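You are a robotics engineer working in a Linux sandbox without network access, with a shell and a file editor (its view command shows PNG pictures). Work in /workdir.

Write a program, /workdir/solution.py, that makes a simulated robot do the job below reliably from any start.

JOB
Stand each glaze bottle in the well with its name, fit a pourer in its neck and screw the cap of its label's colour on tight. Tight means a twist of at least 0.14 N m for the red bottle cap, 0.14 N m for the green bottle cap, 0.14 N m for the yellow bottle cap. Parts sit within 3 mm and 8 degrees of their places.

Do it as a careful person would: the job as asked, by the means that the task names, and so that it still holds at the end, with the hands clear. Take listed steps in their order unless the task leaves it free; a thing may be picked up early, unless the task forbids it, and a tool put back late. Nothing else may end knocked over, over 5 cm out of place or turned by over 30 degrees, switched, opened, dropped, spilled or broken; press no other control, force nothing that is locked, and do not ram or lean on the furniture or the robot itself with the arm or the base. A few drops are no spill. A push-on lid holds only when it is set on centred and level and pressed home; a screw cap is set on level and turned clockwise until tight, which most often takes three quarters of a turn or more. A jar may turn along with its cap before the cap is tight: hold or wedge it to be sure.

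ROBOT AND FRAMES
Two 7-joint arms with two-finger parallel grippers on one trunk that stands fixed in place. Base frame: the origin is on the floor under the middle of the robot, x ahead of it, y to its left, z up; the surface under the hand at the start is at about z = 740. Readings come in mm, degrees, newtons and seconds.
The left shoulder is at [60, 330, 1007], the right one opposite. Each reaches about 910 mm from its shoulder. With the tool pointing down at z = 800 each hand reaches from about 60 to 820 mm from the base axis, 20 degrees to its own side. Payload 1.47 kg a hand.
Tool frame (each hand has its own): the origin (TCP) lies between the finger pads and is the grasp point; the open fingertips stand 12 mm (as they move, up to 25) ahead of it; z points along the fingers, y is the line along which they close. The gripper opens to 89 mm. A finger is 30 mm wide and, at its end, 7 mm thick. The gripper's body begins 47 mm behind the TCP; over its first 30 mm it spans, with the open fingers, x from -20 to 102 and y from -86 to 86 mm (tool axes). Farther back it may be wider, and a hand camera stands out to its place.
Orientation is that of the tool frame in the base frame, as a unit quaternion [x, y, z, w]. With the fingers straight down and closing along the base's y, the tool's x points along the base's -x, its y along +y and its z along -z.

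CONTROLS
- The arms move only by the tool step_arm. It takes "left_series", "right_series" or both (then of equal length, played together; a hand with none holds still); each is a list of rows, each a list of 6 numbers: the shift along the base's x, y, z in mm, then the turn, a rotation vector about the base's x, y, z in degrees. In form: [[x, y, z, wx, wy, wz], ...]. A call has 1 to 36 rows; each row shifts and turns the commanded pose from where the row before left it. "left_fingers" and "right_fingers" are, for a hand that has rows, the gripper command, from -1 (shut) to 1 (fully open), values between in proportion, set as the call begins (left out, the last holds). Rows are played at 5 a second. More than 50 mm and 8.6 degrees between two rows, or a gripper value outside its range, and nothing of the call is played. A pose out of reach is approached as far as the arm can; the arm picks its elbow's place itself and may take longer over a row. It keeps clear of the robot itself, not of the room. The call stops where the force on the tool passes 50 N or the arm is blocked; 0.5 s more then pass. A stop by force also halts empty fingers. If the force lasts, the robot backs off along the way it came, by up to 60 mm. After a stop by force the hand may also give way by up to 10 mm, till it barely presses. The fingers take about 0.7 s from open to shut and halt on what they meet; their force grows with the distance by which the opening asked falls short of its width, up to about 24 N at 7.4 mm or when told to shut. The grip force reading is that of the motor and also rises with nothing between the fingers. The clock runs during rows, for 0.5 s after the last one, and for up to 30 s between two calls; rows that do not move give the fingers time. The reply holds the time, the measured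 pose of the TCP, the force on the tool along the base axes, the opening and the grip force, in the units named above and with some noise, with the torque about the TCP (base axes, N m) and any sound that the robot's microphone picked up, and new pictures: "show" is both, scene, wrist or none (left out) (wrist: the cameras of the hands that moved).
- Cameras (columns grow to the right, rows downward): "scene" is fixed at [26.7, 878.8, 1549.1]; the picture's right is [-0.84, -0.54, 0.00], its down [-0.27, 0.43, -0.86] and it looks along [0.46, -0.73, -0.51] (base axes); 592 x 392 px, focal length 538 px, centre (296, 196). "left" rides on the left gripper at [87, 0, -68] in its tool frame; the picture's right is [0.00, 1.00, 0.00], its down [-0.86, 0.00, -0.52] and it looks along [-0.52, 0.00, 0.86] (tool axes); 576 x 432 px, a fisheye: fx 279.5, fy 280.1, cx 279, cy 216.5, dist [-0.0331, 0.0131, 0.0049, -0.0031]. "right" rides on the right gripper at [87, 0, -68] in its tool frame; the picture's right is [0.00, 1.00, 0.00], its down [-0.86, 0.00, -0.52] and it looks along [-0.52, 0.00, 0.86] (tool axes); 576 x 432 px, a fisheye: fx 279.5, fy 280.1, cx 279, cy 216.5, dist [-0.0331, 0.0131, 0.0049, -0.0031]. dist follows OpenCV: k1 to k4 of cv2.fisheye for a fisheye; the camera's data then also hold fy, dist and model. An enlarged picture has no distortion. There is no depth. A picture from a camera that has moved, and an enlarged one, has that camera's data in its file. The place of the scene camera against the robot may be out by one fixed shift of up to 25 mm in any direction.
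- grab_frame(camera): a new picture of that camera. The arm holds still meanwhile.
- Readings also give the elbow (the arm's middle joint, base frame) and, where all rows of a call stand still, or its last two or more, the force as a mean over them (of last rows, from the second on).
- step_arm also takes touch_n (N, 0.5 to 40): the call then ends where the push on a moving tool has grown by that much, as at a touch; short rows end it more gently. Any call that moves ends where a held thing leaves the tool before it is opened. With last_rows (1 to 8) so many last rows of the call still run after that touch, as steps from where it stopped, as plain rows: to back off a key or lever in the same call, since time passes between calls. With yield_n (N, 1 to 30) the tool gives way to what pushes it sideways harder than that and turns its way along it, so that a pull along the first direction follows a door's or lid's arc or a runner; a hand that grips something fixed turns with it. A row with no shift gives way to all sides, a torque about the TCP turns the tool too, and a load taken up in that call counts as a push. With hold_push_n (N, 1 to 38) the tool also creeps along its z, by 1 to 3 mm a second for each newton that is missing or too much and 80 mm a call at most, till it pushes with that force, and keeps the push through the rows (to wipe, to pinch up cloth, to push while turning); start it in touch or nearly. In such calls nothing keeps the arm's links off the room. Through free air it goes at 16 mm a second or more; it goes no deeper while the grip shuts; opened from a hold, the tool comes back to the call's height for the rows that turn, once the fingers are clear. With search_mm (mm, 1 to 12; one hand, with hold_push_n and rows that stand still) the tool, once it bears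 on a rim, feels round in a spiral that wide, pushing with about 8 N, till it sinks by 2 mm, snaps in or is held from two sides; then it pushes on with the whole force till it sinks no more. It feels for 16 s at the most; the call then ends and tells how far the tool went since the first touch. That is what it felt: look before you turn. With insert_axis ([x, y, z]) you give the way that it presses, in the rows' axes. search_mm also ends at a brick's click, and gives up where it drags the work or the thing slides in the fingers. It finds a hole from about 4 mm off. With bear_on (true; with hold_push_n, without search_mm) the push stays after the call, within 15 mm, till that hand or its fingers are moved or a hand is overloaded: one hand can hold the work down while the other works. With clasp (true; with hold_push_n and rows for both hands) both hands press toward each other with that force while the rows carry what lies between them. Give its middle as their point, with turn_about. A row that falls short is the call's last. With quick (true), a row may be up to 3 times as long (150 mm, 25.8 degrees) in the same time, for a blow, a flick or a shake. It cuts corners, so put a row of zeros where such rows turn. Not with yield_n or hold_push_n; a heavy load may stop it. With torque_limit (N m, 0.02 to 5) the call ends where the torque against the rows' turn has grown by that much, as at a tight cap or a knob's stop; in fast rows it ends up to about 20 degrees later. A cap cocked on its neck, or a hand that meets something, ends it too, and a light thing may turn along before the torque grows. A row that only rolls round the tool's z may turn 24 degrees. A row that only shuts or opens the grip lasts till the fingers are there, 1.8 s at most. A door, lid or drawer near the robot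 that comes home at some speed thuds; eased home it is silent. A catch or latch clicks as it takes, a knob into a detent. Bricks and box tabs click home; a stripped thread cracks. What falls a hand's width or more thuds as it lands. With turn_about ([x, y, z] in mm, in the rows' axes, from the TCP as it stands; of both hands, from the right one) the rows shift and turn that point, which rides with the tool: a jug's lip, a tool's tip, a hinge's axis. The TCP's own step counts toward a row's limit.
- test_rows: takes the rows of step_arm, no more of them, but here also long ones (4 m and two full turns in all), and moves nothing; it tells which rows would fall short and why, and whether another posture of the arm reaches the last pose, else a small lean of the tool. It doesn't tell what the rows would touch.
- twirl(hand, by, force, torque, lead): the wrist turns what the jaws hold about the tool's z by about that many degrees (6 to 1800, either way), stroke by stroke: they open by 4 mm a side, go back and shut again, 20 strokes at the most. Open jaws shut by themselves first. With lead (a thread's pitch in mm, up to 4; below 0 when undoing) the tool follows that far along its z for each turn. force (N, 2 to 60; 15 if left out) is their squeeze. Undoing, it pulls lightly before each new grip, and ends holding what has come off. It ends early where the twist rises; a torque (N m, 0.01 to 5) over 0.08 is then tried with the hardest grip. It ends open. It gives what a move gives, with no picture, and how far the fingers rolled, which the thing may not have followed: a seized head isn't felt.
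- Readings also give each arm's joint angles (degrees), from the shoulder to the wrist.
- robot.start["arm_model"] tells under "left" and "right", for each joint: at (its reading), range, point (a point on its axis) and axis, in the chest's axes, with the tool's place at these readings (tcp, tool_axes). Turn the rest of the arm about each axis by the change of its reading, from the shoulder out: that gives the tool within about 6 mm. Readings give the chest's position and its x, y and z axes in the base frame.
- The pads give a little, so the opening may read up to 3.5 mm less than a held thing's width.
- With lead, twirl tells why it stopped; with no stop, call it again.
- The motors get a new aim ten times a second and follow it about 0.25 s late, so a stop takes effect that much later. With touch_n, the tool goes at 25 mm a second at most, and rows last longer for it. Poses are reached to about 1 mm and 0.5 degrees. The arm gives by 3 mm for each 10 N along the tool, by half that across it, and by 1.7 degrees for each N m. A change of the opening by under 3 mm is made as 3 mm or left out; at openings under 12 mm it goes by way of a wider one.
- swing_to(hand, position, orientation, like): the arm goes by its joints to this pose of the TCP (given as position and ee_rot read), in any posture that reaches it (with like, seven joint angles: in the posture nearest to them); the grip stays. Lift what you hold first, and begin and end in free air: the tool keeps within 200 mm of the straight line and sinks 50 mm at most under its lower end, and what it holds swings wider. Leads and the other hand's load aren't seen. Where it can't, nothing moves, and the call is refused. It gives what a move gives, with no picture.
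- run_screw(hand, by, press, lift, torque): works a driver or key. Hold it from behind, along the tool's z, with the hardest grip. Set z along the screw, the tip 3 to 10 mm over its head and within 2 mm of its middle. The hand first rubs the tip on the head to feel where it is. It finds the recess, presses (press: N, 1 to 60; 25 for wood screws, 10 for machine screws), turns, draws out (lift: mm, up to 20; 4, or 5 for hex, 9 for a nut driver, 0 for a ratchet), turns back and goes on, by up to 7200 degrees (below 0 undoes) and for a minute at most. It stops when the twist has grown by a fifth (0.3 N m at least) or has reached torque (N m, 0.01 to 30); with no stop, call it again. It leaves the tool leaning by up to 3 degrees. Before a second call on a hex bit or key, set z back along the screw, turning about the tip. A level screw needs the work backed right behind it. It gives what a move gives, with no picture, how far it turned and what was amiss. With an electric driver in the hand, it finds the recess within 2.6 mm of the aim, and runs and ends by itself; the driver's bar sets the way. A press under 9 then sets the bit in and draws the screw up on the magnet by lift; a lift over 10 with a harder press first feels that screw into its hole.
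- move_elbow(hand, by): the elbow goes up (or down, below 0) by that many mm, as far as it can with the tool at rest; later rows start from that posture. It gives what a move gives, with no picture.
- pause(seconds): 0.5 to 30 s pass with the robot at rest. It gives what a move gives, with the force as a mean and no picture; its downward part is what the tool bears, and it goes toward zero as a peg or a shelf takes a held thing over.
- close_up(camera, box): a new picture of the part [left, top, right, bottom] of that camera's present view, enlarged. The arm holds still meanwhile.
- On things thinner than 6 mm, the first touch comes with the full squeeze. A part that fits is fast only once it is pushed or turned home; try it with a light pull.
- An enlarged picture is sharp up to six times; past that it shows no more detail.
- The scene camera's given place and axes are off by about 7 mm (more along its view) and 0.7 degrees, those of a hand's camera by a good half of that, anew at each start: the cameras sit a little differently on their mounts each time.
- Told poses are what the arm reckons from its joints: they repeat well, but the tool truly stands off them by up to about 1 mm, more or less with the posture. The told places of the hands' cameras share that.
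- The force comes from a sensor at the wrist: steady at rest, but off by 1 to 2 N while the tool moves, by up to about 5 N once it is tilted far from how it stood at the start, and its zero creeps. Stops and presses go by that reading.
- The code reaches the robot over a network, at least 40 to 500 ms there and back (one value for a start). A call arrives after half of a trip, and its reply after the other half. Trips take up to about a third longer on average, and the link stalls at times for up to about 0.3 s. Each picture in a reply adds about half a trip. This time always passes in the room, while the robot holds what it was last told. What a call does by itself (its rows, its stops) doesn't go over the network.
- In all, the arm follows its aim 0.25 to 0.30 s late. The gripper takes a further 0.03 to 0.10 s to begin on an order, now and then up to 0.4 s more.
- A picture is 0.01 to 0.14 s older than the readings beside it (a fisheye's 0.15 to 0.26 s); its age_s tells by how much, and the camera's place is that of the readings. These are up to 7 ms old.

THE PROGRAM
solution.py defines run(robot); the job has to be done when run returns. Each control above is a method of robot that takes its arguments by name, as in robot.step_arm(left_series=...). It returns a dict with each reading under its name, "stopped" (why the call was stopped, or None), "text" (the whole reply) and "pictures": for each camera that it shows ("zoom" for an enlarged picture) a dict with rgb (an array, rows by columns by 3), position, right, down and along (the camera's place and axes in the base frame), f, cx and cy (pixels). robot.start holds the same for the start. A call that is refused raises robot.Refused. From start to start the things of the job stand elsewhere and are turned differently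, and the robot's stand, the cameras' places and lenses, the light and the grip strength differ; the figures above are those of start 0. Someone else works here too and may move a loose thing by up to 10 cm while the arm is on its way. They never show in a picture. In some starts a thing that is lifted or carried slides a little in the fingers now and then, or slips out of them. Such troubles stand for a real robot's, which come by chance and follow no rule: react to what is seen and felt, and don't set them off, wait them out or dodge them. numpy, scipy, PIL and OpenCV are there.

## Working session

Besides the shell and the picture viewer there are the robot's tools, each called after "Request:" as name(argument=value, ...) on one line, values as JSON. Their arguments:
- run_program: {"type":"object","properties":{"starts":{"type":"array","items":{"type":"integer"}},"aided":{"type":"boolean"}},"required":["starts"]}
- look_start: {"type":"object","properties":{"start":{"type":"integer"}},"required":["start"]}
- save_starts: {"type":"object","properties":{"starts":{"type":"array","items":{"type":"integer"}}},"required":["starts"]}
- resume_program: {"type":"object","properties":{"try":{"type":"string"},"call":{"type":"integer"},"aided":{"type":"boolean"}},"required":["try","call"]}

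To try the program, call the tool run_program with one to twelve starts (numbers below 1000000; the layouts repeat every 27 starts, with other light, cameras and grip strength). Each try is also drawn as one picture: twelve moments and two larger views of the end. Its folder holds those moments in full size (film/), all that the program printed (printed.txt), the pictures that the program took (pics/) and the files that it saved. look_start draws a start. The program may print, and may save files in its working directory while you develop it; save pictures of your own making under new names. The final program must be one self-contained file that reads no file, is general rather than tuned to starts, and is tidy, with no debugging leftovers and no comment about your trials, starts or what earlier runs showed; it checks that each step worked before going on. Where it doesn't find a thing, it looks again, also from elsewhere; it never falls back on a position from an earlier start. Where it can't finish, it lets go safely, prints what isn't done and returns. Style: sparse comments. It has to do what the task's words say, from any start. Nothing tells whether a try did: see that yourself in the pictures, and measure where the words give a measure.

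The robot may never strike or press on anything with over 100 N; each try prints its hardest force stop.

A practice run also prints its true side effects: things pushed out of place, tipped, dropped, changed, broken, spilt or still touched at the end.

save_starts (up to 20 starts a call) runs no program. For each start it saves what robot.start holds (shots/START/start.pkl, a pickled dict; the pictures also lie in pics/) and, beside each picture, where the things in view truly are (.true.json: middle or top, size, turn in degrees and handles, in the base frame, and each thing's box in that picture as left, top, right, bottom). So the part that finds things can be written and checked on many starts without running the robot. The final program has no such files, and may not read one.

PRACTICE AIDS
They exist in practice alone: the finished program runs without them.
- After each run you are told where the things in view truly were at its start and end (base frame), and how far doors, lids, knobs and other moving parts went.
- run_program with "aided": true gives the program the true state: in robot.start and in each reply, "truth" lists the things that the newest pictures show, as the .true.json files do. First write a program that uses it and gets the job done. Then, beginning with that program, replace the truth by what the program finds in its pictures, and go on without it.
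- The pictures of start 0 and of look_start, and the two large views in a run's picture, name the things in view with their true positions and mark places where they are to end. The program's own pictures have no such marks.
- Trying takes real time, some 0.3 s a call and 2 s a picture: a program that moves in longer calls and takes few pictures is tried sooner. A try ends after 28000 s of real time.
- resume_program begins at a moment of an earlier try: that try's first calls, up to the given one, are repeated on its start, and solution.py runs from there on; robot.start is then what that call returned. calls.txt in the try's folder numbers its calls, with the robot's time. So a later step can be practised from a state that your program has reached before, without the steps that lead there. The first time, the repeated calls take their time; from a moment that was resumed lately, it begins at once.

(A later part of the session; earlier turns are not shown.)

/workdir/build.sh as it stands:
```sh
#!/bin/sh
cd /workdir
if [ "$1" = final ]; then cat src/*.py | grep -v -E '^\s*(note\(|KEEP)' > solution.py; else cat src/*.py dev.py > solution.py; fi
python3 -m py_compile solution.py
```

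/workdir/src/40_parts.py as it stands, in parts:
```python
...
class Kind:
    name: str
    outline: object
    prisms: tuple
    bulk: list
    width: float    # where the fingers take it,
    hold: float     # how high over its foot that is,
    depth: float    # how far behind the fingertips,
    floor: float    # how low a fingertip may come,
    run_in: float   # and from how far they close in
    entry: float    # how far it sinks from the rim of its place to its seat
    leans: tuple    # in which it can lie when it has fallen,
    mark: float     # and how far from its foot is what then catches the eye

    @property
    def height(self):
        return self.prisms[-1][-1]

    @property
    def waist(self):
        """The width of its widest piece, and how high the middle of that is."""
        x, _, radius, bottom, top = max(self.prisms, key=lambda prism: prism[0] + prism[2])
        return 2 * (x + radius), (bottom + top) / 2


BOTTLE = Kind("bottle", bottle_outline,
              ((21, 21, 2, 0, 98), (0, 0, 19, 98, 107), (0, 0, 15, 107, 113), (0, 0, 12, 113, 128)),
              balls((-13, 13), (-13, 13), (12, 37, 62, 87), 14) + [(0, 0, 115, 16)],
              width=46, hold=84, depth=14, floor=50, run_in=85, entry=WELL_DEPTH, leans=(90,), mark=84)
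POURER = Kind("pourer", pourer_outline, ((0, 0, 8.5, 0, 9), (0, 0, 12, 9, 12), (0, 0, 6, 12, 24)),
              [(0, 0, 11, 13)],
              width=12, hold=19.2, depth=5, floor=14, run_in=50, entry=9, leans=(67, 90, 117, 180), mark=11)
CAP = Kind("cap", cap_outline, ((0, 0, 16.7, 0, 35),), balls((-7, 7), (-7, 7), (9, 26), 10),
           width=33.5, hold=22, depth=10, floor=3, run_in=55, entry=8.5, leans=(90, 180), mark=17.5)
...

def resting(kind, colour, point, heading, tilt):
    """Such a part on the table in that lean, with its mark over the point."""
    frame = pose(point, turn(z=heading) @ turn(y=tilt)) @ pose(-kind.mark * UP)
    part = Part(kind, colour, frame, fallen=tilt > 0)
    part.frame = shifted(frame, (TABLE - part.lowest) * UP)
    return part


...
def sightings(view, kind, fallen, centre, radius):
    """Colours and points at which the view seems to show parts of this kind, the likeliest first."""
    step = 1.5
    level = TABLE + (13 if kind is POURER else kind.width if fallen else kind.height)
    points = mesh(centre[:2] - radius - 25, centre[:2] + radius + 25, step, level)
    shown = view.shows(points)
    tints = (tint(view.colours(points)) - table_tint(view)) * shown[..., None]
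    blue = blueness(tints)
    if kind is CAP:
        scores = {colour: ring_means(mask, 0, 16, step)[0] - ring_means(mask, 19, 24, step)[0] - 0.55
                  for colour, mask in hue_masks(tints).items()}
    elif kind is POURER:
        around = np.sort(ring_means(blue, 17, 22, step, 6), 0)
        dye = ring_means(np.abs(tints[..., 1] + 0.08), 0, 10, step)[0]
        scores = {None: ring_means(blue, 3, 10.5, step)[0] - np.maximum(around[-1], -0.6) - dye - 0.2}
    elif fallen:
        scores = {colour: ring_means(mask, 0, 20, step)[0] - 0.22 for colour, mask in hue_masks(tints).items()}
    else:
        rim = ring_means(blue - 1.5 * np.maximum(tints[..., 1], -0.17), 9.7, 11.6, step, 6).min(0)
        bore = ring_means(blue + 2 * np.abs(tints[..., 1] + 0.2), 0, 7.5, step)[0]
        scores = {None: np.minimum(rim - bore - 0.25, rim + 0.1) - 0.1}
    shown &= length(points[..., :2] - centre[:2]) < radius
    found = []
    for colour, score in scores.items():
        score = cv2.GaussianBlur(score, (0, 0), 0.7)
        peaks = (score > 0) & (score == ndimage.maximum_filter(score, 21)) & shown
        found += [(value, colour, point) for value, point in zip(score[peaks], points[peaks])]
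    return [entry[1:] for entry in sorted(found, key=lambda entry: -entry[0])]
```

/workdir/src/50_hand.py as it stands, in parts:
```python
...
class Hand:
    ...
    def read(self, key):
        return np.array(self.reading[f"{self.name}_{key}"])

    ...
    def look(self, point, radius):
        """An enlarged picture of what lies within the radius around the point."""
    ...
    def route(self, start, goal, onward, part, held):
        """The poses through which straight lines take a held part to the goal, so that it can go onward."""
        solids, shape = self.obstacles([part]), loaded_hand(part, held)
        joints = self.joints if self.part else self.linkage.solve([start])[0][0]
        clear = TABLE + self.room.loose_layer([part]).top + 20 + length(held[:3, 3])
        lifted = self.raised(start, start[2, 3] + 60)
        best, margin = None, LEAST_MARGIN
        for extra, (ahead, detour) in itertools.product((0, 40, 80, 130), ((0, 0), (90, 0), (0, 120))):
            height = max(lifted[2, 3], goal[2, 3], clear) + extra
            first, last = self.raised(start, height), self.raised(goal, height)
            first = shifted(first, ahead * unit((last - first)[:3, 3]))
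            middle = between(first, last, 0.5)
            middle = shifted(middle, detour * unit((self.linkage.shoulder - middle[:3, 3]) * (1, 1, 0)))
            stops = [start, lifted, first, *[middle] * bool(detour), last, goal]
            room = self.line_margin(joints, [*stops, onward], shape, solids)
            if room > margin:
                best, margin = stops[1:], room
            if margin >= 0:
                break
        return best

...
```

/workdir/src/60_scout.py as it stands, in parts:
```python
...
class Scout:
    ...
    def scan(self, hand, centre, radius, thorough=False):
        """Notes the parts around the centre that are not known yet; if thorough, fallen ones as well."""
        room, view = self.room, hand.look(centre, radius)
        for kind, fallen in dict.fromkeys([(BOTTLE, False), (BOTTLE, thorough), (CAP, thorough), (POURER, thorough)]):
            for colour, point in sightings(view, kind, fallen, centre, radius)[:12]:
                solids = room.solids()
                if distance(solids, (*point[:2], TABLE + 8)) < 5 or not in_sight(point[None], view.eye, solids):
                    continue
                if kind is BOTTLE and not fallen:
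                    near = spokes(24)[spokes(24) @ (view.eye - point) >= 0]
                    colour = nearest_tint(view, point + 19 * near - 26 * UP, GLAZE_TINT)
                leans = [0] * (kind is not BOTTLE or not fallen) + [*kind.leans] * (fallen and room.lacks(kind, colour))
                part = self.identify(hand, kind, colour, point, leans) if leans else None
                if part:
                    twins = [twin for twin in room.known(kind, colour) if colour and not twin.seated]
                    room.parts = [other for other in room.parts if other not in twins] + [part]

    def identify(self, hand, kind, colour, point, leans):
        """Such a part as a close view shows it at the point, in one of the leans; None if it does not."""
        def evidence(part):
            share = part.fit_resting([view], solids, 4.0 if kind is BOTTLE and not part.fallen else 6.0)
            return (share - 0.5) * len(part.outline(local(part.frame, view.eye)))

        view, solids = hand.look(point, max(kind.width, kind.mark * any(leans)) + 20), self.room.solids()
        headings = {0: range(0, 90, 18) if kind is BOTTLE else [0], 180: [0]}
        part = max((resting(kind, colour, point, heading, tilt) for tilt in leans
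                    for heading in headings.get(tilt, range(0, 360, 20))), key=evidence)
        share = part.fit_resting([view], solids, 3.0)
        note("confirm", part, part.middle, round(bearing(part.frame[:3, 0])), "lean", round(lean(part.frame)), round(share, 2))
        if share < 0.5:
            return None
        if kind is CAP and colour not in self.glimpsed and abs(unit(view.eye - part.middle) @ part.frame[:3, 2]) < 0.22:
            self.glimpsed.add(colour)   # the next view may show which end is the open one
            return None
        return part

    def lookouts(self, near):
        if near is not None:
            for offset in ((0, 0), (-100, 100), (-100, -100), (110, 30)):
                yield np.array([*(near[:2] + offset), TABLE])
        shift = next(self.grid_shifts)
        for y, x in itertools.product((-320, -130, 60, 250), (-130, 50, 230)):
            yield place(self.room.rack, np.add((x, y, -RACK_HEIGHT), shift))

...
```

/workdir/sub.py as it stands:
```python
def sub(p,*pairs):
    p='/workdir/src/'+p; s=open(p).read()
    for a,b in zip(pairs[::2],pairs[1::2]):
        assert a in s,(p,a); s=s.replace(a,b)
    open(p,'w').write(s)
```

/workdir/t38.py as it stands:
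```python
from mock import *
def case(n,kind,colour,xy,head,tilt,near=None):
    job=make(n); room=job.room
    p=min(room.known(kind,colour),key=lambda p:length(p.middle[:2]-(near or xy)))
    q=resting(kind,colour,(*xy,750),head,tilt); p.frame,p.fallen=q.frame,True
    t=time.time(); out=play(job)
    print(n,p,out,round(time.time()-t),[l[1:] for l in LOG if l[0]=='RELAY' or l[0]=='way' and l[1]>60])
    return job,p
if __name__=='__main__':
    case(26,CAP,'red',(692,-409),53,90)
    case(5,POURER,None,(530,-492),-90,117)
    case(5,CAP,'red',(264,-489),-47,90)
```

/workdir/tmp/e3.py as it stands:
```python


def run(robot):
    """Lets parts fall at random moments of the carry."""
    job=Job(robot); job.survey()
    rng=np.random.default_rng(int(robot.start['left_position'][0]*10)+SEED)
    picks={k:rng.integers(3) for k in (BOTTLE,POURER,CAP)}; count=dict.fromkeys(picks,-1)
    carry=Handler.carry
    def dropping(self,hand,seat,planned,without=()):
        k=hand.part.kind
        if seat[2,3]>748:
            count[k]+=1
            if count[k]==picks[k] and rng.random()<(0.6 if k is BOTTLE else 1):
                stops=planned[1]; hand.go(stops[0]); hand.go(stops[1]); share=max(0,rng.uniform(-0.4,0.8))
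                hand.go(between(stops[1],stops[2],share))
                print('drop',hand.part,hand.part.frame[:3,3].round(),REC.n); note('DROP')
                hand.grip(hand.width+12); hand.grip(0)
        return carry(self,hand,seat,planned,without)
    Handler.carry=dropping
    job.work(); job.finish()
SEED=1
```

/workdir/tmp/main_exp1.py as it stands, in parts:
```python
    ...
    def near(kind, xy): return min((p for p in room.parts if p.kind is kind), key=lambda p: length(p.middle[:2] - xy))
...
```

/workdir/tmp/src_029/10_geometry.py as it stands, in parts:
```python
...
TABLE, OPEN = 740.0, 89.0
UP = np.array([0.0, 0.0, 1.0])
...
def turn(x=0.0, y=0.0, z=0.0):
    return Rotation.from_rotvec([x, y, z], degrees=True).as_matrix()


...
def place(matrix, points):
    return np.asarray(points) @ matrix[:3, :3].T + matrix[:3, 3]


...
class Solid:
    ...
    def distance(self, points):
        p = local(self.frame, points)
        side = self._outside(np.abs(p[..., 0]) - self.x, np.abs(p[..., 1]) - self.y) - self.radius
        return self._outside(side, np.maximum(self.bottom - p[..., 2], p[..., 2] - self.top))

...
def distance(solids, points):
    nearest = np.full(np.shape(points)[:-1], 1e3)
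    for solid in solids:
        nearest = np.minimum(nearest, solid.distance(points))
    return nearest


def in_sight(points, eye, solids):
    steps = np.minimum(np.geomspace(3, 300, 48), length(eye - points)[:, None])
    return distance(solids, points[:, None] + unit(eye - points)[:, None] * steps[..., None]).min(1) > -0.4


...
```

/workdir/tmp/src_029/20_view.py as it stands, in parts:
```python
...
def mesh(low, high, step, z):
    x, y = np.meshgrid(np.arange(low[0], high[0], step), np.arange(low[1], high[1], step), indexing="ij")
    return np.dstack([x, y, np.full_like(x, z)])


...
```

```bash
cd /workdir && cat > tmp/p.py <<'E'
from sub import sub
sub('50_hand.py','''itertools.product((0, 40, 80, 130), ((0, 0), (90, 0), (0, 120))):
            height = max(lifted[2, 3], goal[2, 3], clear) + extra
''','''itertools.product((0, 40, 80, 120, 170, 240), ((0, 0), (90, 0), (0, 120))):
            height = max(lifted[2, 3], clear) + extra
''','''"""The poses through which straight lines take a held part to the goal, so that it can go onward."""''',
'''"""The poses through which low, straight lines take a held part to the goal, so that it can go onward."""''')
sub('40_parts.py','''def resting(kind, colour, point, heading, tilt):
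    """Such a part on the table in that lean, with its mark over the point."""''','''def resting(kind, colour, point, heading, tilt):
    """Such a part in that lean on a level surface, with its mark over this point of the surface."""''',
"(TABLE - part.lowest) * UP)\n    return part","(point[2] - part.lowest) * UP)\n    return part",
'''"""Colours and points at which the view seems to show parts of this kind, the likeliest first."""''',
'''"""Colours, and points level with the centre, at which parts of this kind seem to rest, the likeliest first."""''',
'''    level = TABLE + (13 if kind is POURER else kind.width if fallen else kind.height)
    points = mesh(centre[:2] - radius - 25, centre[:2] + radius + 25, step, level)
''','''    level = 13 if kind is POURER else kind.width if fallen else kind.height
    points = mesh(centre[:2] - radius - 25, centre[:2] + radius + 25, step, centre[2] + level)
''',"[(value, colour, point) for value","[(value, colour, point - level * UP) for value")
sub('60_scout.py','''        room, view = self.room, hand.look(centre, radius)
        for kind, fallen in dict.fromkeys([(BOTTLE, False), (BOTTLE, thorough), (CAP, thorough), (POURER, thorough)]):
''','''        room, view = self.room, hand.look(centre, radius)
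        for kind, fallen in [(BOTTLE, False), *[(BOTTLE, True)] * thorough, (CAP, thorough), (POURER, thorough)]:
''','''                solids = room.solids()
                if distance(solids, (*point[:2], TABLE + 8)) < 5 or not in_sight(point[None], view.eye, solids):
                    continue
''','''                solids, seen = room.solids(), point + kind.showing(fallen) * UP
                if not 5 < distance(solids, point + 8 * UP) < 17 or not in_sight(seen[None], view.eye, solids):
                    continue
''',"point + 19 * near - 26 * UP","point + 19 * near + 102 * UP",
'''        view, solids = hand.look(point, max(kind.width, kind.mark * any(leans)) + 20), self.room.solids()
''','''        view = hand.look(point + kind.showing(any(leans)) * UP, max(kind.width, kind.mark * any(leans)) + 20)
        solids = self.room.solids()
''',"if share < 0.5:\n            return None","if share < 0.6:\n            return None",
'''                yield np.array([*(near[:2] + offset), TABLE])
''','''                yield np.array([*(near[:2] + offset), TABLE])
        yield from place(self.room.rack, [(0, -70, 0), (0, 70, 0)])
''')
sub('40_parts.py',"    level = 13 if kind is POURER else kind.width if fallen else kind.height\n","    level = kind.showing(fallen)\n",
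'''    @property
    def waist(self):''','''    def showing(self, fallen):
        """How high over the surface it shows most plainly from above."""
        return 13 if self is POURER else self.width if fallen else self.height

    @property
    def waist(self):''')
E
PYTHONPATH=. python3 tmp/p.py; grep -n "resting(" src/*.py mock.py t38.py | grep -v fit_resting | cut -c1-170; cat src/20_view.py
```

```text
src/40_parts.py:181:def resting(kind, colour, point, heading, tilt):
src/60_scout.py:90:        part = max((resting(kind, colour, point, heading, tilt) for tilt in leans
src/70_handler.py:222:            return [shifted(resting(kind, part.colour, *where, tilt).frame, 4 * UP) for where in places]
mock.py:88:                q=resting(p.kind,p.colour,home+turn(z=rng.uniform(0,360))[:,0]*rng.uniform(0,70),rng.uniform(0,360),tilt)
t38.py:5:    q=resting(kind,colour,(*xy,750),head,tilt); p.frame,p.fallen=q.frame,True


# ---------------------------------------------------------------- pictures

# An edge's cue: the mix of red, green and blue that is higher on its inner side.
ANY = np.zeros(3)
BRIGHT = np.array([1.0, 1.0, 1.0]) / 3
WARM = np.array([0.6, 0.3, -1.0])
HUE = {"red": np.array([0.8, -1.0, 0.0]), "green": np.array([-1.0, 1.0, -0.1]),
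       "yellow": np.array([0.4, 0.5, -1.0])}


class View:
    """A hand camera's picture; its place is the tool's pose times the camera's mount."""

    def __init__(self, picture, tool, mount, width=OPEN):
        self.rgb = cv2.GaussianBlur(picture["rgb"].astype(np.float32), (0, 0), 0.6)
        self.focal = np.array([picture["f"], picture.get("fy", picture["f"])])
        self.centre = np.array([picture["cx"], picture["cy"]]) - 0.5
        self.lens = picture["dist"] if picture.get("model") == "fisheye" else None
        self.tool, self.frame, self.width = tool, tool @ mount, width

    @property
    def eye(self):
        return self.frame[:3, 3]

    def pixels(self, seen):
        if self.lens is None:
            return self.centre + self.focal * seen[..., :2] / np.maximum(seen[..., 2:], 1.0)
        angle = np.arctan2(length(seen[..., :2]), seen[..., 2])
        radius = angle * np.polyval(np.r_[self.lens[::-1], 1], np.minimum(angle, 1.3) ** 2)
        return self.centre + self.focal * unit(seen[..., :2]) * radius[..., None]

    def colours_at(self, pixels):
        flat = pixels.reshape(-1, pixels.shape[-2], 2).astype(np.float32)
        colours = cv2.remap(self.rgb, flat, None, cv2.INTER_LINEAR, borderMode=cv2.BORDER_REPLICATE)
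        return colours.reshape(*pixels.shape[:-1], 3)

    def colours(self, points):
        return self.colours_at(self.pixels(local(self.frame, points)))

    def shows(self, points):
        """Which points lie in the picture and are not behind the gripper."""
        seen = local(self.frame, points)
        pixels = self.pixels(seen)
        inside = np.all((pixels > 2) & (pixels < np.array(self.rgb.shape[1::-1]) - 3), -1)
        inside &= unit(seen)[..., 2] > 0.52
        eye, far = local(self.tool, self.eye), local(self.tool, points)
        tip, a = fingertip(self.width), self.width / 2
        for x in (15.5, 0.0, -15.5):
            share = (x - eye[0]) / np.minimum(far[..., 0] - eye[0], -1e-6)
            crossing = eye + share[..., None] * (far - eye)
            y, z = np.abs(crossing[..., 1]), crossing[..., 2]
            finger = (y > a - 0.5) & (y < a + 10 + 0.6 * (tip - z)) & (z < tip + 1.5)
            inside &= ~((share < 1) & (finger | (z < -44)))
        return inside


def tint(colours):
    """Log brightness, red over green and green over blue."""
    r, g, b = np.moveaxis(np.log(np.asarray(colours) + 4.0), -1, 0)
    return np.stack([(r + g) / 2, r - g, g - b], -1)


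def blueness(tints):
    return tints @ (1.0, -0.5, -1.0)


def mesh(low, high, step, z):
    x, y = np.meshgrid(np.arange(low[0], high[0], step), np.arange(low[1], high[1], step), indexing="ij")
    return np.dstack([x, y, np.full_like(x, z)])


def camera_pose(picture):
    axes = np.c_[picture["right"], picture["down"], picture["along"]]
    return pose(picture["position"], turn(*rotvec(axes)))


def tool_pose(reading, name):
    return pose(reading[name + "_position"], Rotation.from_quat(reading[name + "_ee_rot"]).as_matrix())
```

```bash
cd /workdir && cat > tmp/p.py <<'E'
from sub import sub
sub('60_scout.py','''                if not 5 < distance(solids, point + 8 * UP) < 17 or not in_sight(seen[None], view.eye, solids):
''','''                below, above = distance(solids, [point - 12 * UP, point + 8 * UP])
                if below > 0 or above < 5 or not in_sight(seen[None], view.eye, solids):
''')
s=open('mock.py').read(); s=s.replace("home+turn(z=rng","home*(1,1,0)+740*UP+turn(z=rng"); open('mock.py','w').write(s)
s=open('t38.py').read(); s=s.replace("750","740"); open('t38.py','w').write(s)
E
PYTHONPATH=. python3 tmp/p.py; time timeout 570 python3 mock.py "[0]" 2>&1 | cut -c1-400
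```

```text
27 runs, seconds [20. 59.]
real	5m1.368s
user	9m35.340s
sys	0m0.289s
```

```bash
cd /workdir && cat src/30_fit.py
```

```text
# ---------------------------------------------------------------- fitting outlines to pictures
# An outline is an array of edge samples: point, direction along, direction outward, cue.

def edge_samples(points, along, outward, cue):
    return np.stack(np.broadcast_arrays(points, along, outward, cue), 1).astype(float)


def line(start, end, outward, cue, step=3.0):
    start, end = np.array(start, float), np.array(end, float)
    count = max(2, int(length(end - start) / step))
    shares = (np.arange(count) + 0.5) / count
    return edge_samples(start + np.outer(shares, end - start), unit(end - start), outward, cue)


def rectangle(centre, u, v, cue, step=3.0):
    centre, u, v = np.array([centre, u, v], float)
    return np.concatenate([line(centre + a - b, centre + a + b, unit(a), cue, step)
                           for a, b in ((u, v), (-u, v), (v, u), (-v, u))])


def spokes(count):
    angles = (np.arange(count) + 0.5) * 2 * np.pi / count
    return np.c_[np.cos(angles), np.sin(angles), np.zeros(count)]


def circle(radius, z, cue, count=40):
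    outward = spokes(count)
    return edge_samples(radius * outward + z * UP, np.cross(UP, outward), outward, cue)


def trace(view, frame, edges, reach):
    """Looks across each edge sample for the picture's edge, up to `reach` mm to either side."""
    seen = local(view.frame, place(frame, edges[:, 0]))
    rotation = view.frame[:3, :3].T @ frame[:3, :3]
    pixels = view.pixels(seen)
    along, outward = (unit(view.pixels(seen + 0.1 * edges[:, k] @ rotation.T) - pixels) for k in (1, 2))
    normal = along[:, ::-1] * (1, -1)
    normal *= np.where(np.sum(normal * outward, 1, keepdims=True) < 0, -1, 1)
    scale = view.focal[0] / np.median(length(seen))
    span = int(reach * scale) + 3
    steps = np.arange(-span, span + 1.0)
    probes = pixels[:, None] + steps[:, None] * normal[:, None]
    colours = sum(view.colours_at(probes + side * along[:, None]) for side in (-1.5, 0, 1.5)) / 3
    drop = -ndimage.gaussian_filter1d(colours, 1.0, axis=1, order=1, mode="nearest")
    cues = edges[:, None, 3]
    slope = np.where(cues.any(-1), np.sum(drop * cues, -1), 0.6 * length(drop))
    slope /= colours.max(2).mean(1, keepdims=True) + 20
    best = 1 + np.argmax((slope * (1 - 0.5 * (steps / span) ** 2))[:, 1:-1], 1)
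    before, peak, after = (slope[np.arange(len(edges)), best + k] for k in (-1, 0, 1))
    offset = steps[best] + np.clip((after - before) / (4 * peak - 2 * before - 2 * after + 1e-9), -1, 1)
    return pixels + offset[:, None] * normal, normal / scale, peak > 0.02


def fit(views, outline, arrange, slack, reaches, solids=()):
    """Adjusts a state till the outline lies on the pictures' edges.

    arrange(state) gives the thing's pose and may move the views; slack tells how far each
    number may be off. Returns the pose and the share of the outline that was found.
    """
    def misses(state):
        frame = arrange(state)
        return np.concatenate([np.sum((view.pixels(local(view.frame, place(frame, points))) - at) * normal, 1)
                               for view, points, at, normal, _ in traces])

    slack = np.array(slack, float)
    state = np.zeros(len(slack))
    for reach in reaches:
        frame, traces = arrange(state), []
        for view in views:
            edges = outline(local(frame, view.eye))
            points = place(frame, edges[:, 0])
            edges = edges[view.shows(points) & in_sight(points, view.eye, solids)]
            if len(edges) >= 8:
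                traces.append((view, edges[:, 0], *trace(view, frame, edges, reach)))
        if not traces:
            return frame, 0.0
        found = np.concatenate([entry[-1] for entry in traces])
        miss = misses(state)
        jacobian = np.array([misses(state + 0.01 * axis) - miss for axis in np.eye(len(slack))]).T / 0.01
        step = np.zeros(len(slack))
        for spread in (1.0, 0.5, 0.3, 0.2, 0.2):
            weight = 3.0 * found / (1 + ((miss + jacobian @ step) / (spread * reach + 0.1)) ** 2) ** 2
            step = -np.linalg.solve((jacobian.T * weight) @ jacobian + np.diag(slack ** -2),
                                    jacobian.T @ (weight * miss) + state / slack ** 2)
        state = state + step
    share = np.mean(found & (np.abs(misses(state)) < 0.5 * reaches[-1]))
    return arrange(state), share


def facing(edges, eye):
    """Which edge samples have the eye on their outer side."""
    return np.sum((eye - edges[:, 0]) * edges[:, 2], 1) > 0


def rack_outline(eye):
    border = rectangle((0, 0, 0), (RACK_HALF[0], 0, 0), (0, RACK_HALF[1], 0), WARM, 6)
    wells = [rectangle((0, y, 0), (WELL_HALF, 0, 0), (0, WELL_HALF, 0), -BRIGHT) for y in WELL_PLACES]
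    return np.concatenate([border[~facing(border, eye)], *wells])


def table_tint(view):
    points = mesh(view.eye[:2] - 250, view.eye[:2] + 250, 6.0, TABLE)
    tints = tint(view.colours(points))[view.shows(points)]
    plain = (np.abs(tints[:, 1] - 0.13) < 0.11) & (np.abs(tints[:, 2] - 0.22) < 0.2) & (tints[:, 0] > 3.6)
    return np.median(tints[plain], 0) if plain.sum() > 50 else np.array([4.7, 0.12, 0.21])


def find_rack(view):
    """The pose of the middle of the rack's top, and how well it matches."""
    step = 4.0
    points = mesh((200, -700), (950, 600), step, TABLE + RACK_HEIGHT)
    light, red, yellow = np.moveaxis(tint(view.colours(points)) - table_tint(view), -1, 0)
    wood = (yellow > 0.35) & (red > 0.05) & (red < 0.55) & (light > -0.25)
    wood = np.where(view.shows(points), wood, 0.3).astype(np.float32)
    window = mesh((-160, -160), (161, 161), step, 0.0)
    best = (0.0, np.eye(4))
    for yaw in range(-30, 31, 5):
        x, y, _ = np.moveaxis(np.abs(window @ turn(z=yaw)), -1, 0)
        top = (x < RACK_HALF[0]) & (y < RACK_HALF[1])
        wells = top & (x < WELL_HALF) & (np.abs(wrap(y, WELL_PLACES[0])) < WELL_HALF)
        around = (x < RACK_HALF[0] + 20) & (y < RACK_HALF[1] + 20) & ~top
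        top &= ~wells
        kernel = top / top.sum() - 0.6 * wells / wells.sum() - 0.4 * around / around.sum()
        score = cv2.filter2D(wood, -1, kernel.astype(np.float32))
        if score.max() > best[0]:
            best = (score.max(), pose(points[np.unravel_index(score.argmax(), score.shape)], turn(z=yaw)))
    fits = [fit([view], rack_outline, lambda state: best[1] @ pose((0, y, 0)) @ nudge(state),
                (9, 9, 5, 0.3, 0.3, 3), (10, 7, 4, 2.5)) for y in WELL_PLACES]
    return max(fits, key=lambda result: result[1])


def find_wall(view, rack):
    """How far to the rack's right the brown table meets the green wall; None if not seen."""
    step, band = 2.0, 20
    strip = mesh((-200, -750), (300, -200), step, -RACK_HEIGHT)
    points = place(rack, strip)
    shown = view.shows(points)
    redness = np.clip(tint(view.colours(points))[..., 1] - table_tint(view)[1], -0.2, 0.05)
    profile = (redness * shown).sum(0) / np.maximum(shown.sum(0), 1)
    rise = np.convolve(profile, np.r_[np.ones(band), -np.ones(band)] / band, "same")
    rise *= ndimage.minimum_filter1d(shown.sum(0), 2 * band, mode="constant") > 30
    return -strip[0, rise.argmax(), 1] if rise.max() > 0.06 else None


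def find_leaflet(views, rack):
    """The pose of the middle of the leaflet's lower front edge; None if not seen."""
    step = 3.0
    points = place(rack, mesh((100, -380), (460, 380), step, -RACK_HEIGHT))
    shown = np.array([view.shows(points) for view in views])
    white = np.array([blueness(tint(view.colours(points)) - table_tint(view)) > 0.25 for view in views])
    white = (((white & shown).sum(0) + 0.05) / (shown.sum(0) + 0.1)).astype(np.float32)
    window = mesh((-90, -246), (91, 247), step, 0.0)
    best = (0.4, None)
    for yaw in np.arange(-15, 15.1, 1.0):
        x, y, _ = np.moveaxis(window @ turn(z=yaw), -1, 0)
        sheet = (x > 0) & (x < 12) & (np.abs(y) < LEAFLET_HALF)
        around = (x > -12) & (x < 12) & (np.abs(y) < LEAFLET_HALF + 25) & ~sheet
        score = cv2.filter2D(white, -1, (sheet / sheet.sum() - around / around.sum()).astype(np.float32))
        if score.max() > best[0]:
            best = (score.max(), pose(points[np.unravel_index(score.argmax(), score.shape)],
                                      rack[:3, :3] @ turn(z=yaw)))
    return best[1]


def nearest_tint(view, points, tints):
    seen = np.median(tint(view.colours(points)).reshape(-1, 3), 0) - table_tint(view)
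    return min(tints, key=lambda name: length(seen - tints[name]))


def read_wells(view, rack):
    """The place of each well along the rack, by the colour of its name plate."""
    plates = {"red": (-0.3, 1.2, -0.2), "green": (0.0, -0.55, 0.8), "yellow": (0.55, 0.1, 1.4)}
    return {nearest_tint(view, place(rack, mesh((-44, y - 27), (-29, y + 28), 2.0, 0.0)), plates): y
            for y in WELL_PLACES}
```

```bash
cd /workdir && sed -i 's/^SEED=1/SEED=2/' tmp/e3.py && ./build.sh
```

```text
(no output)
```

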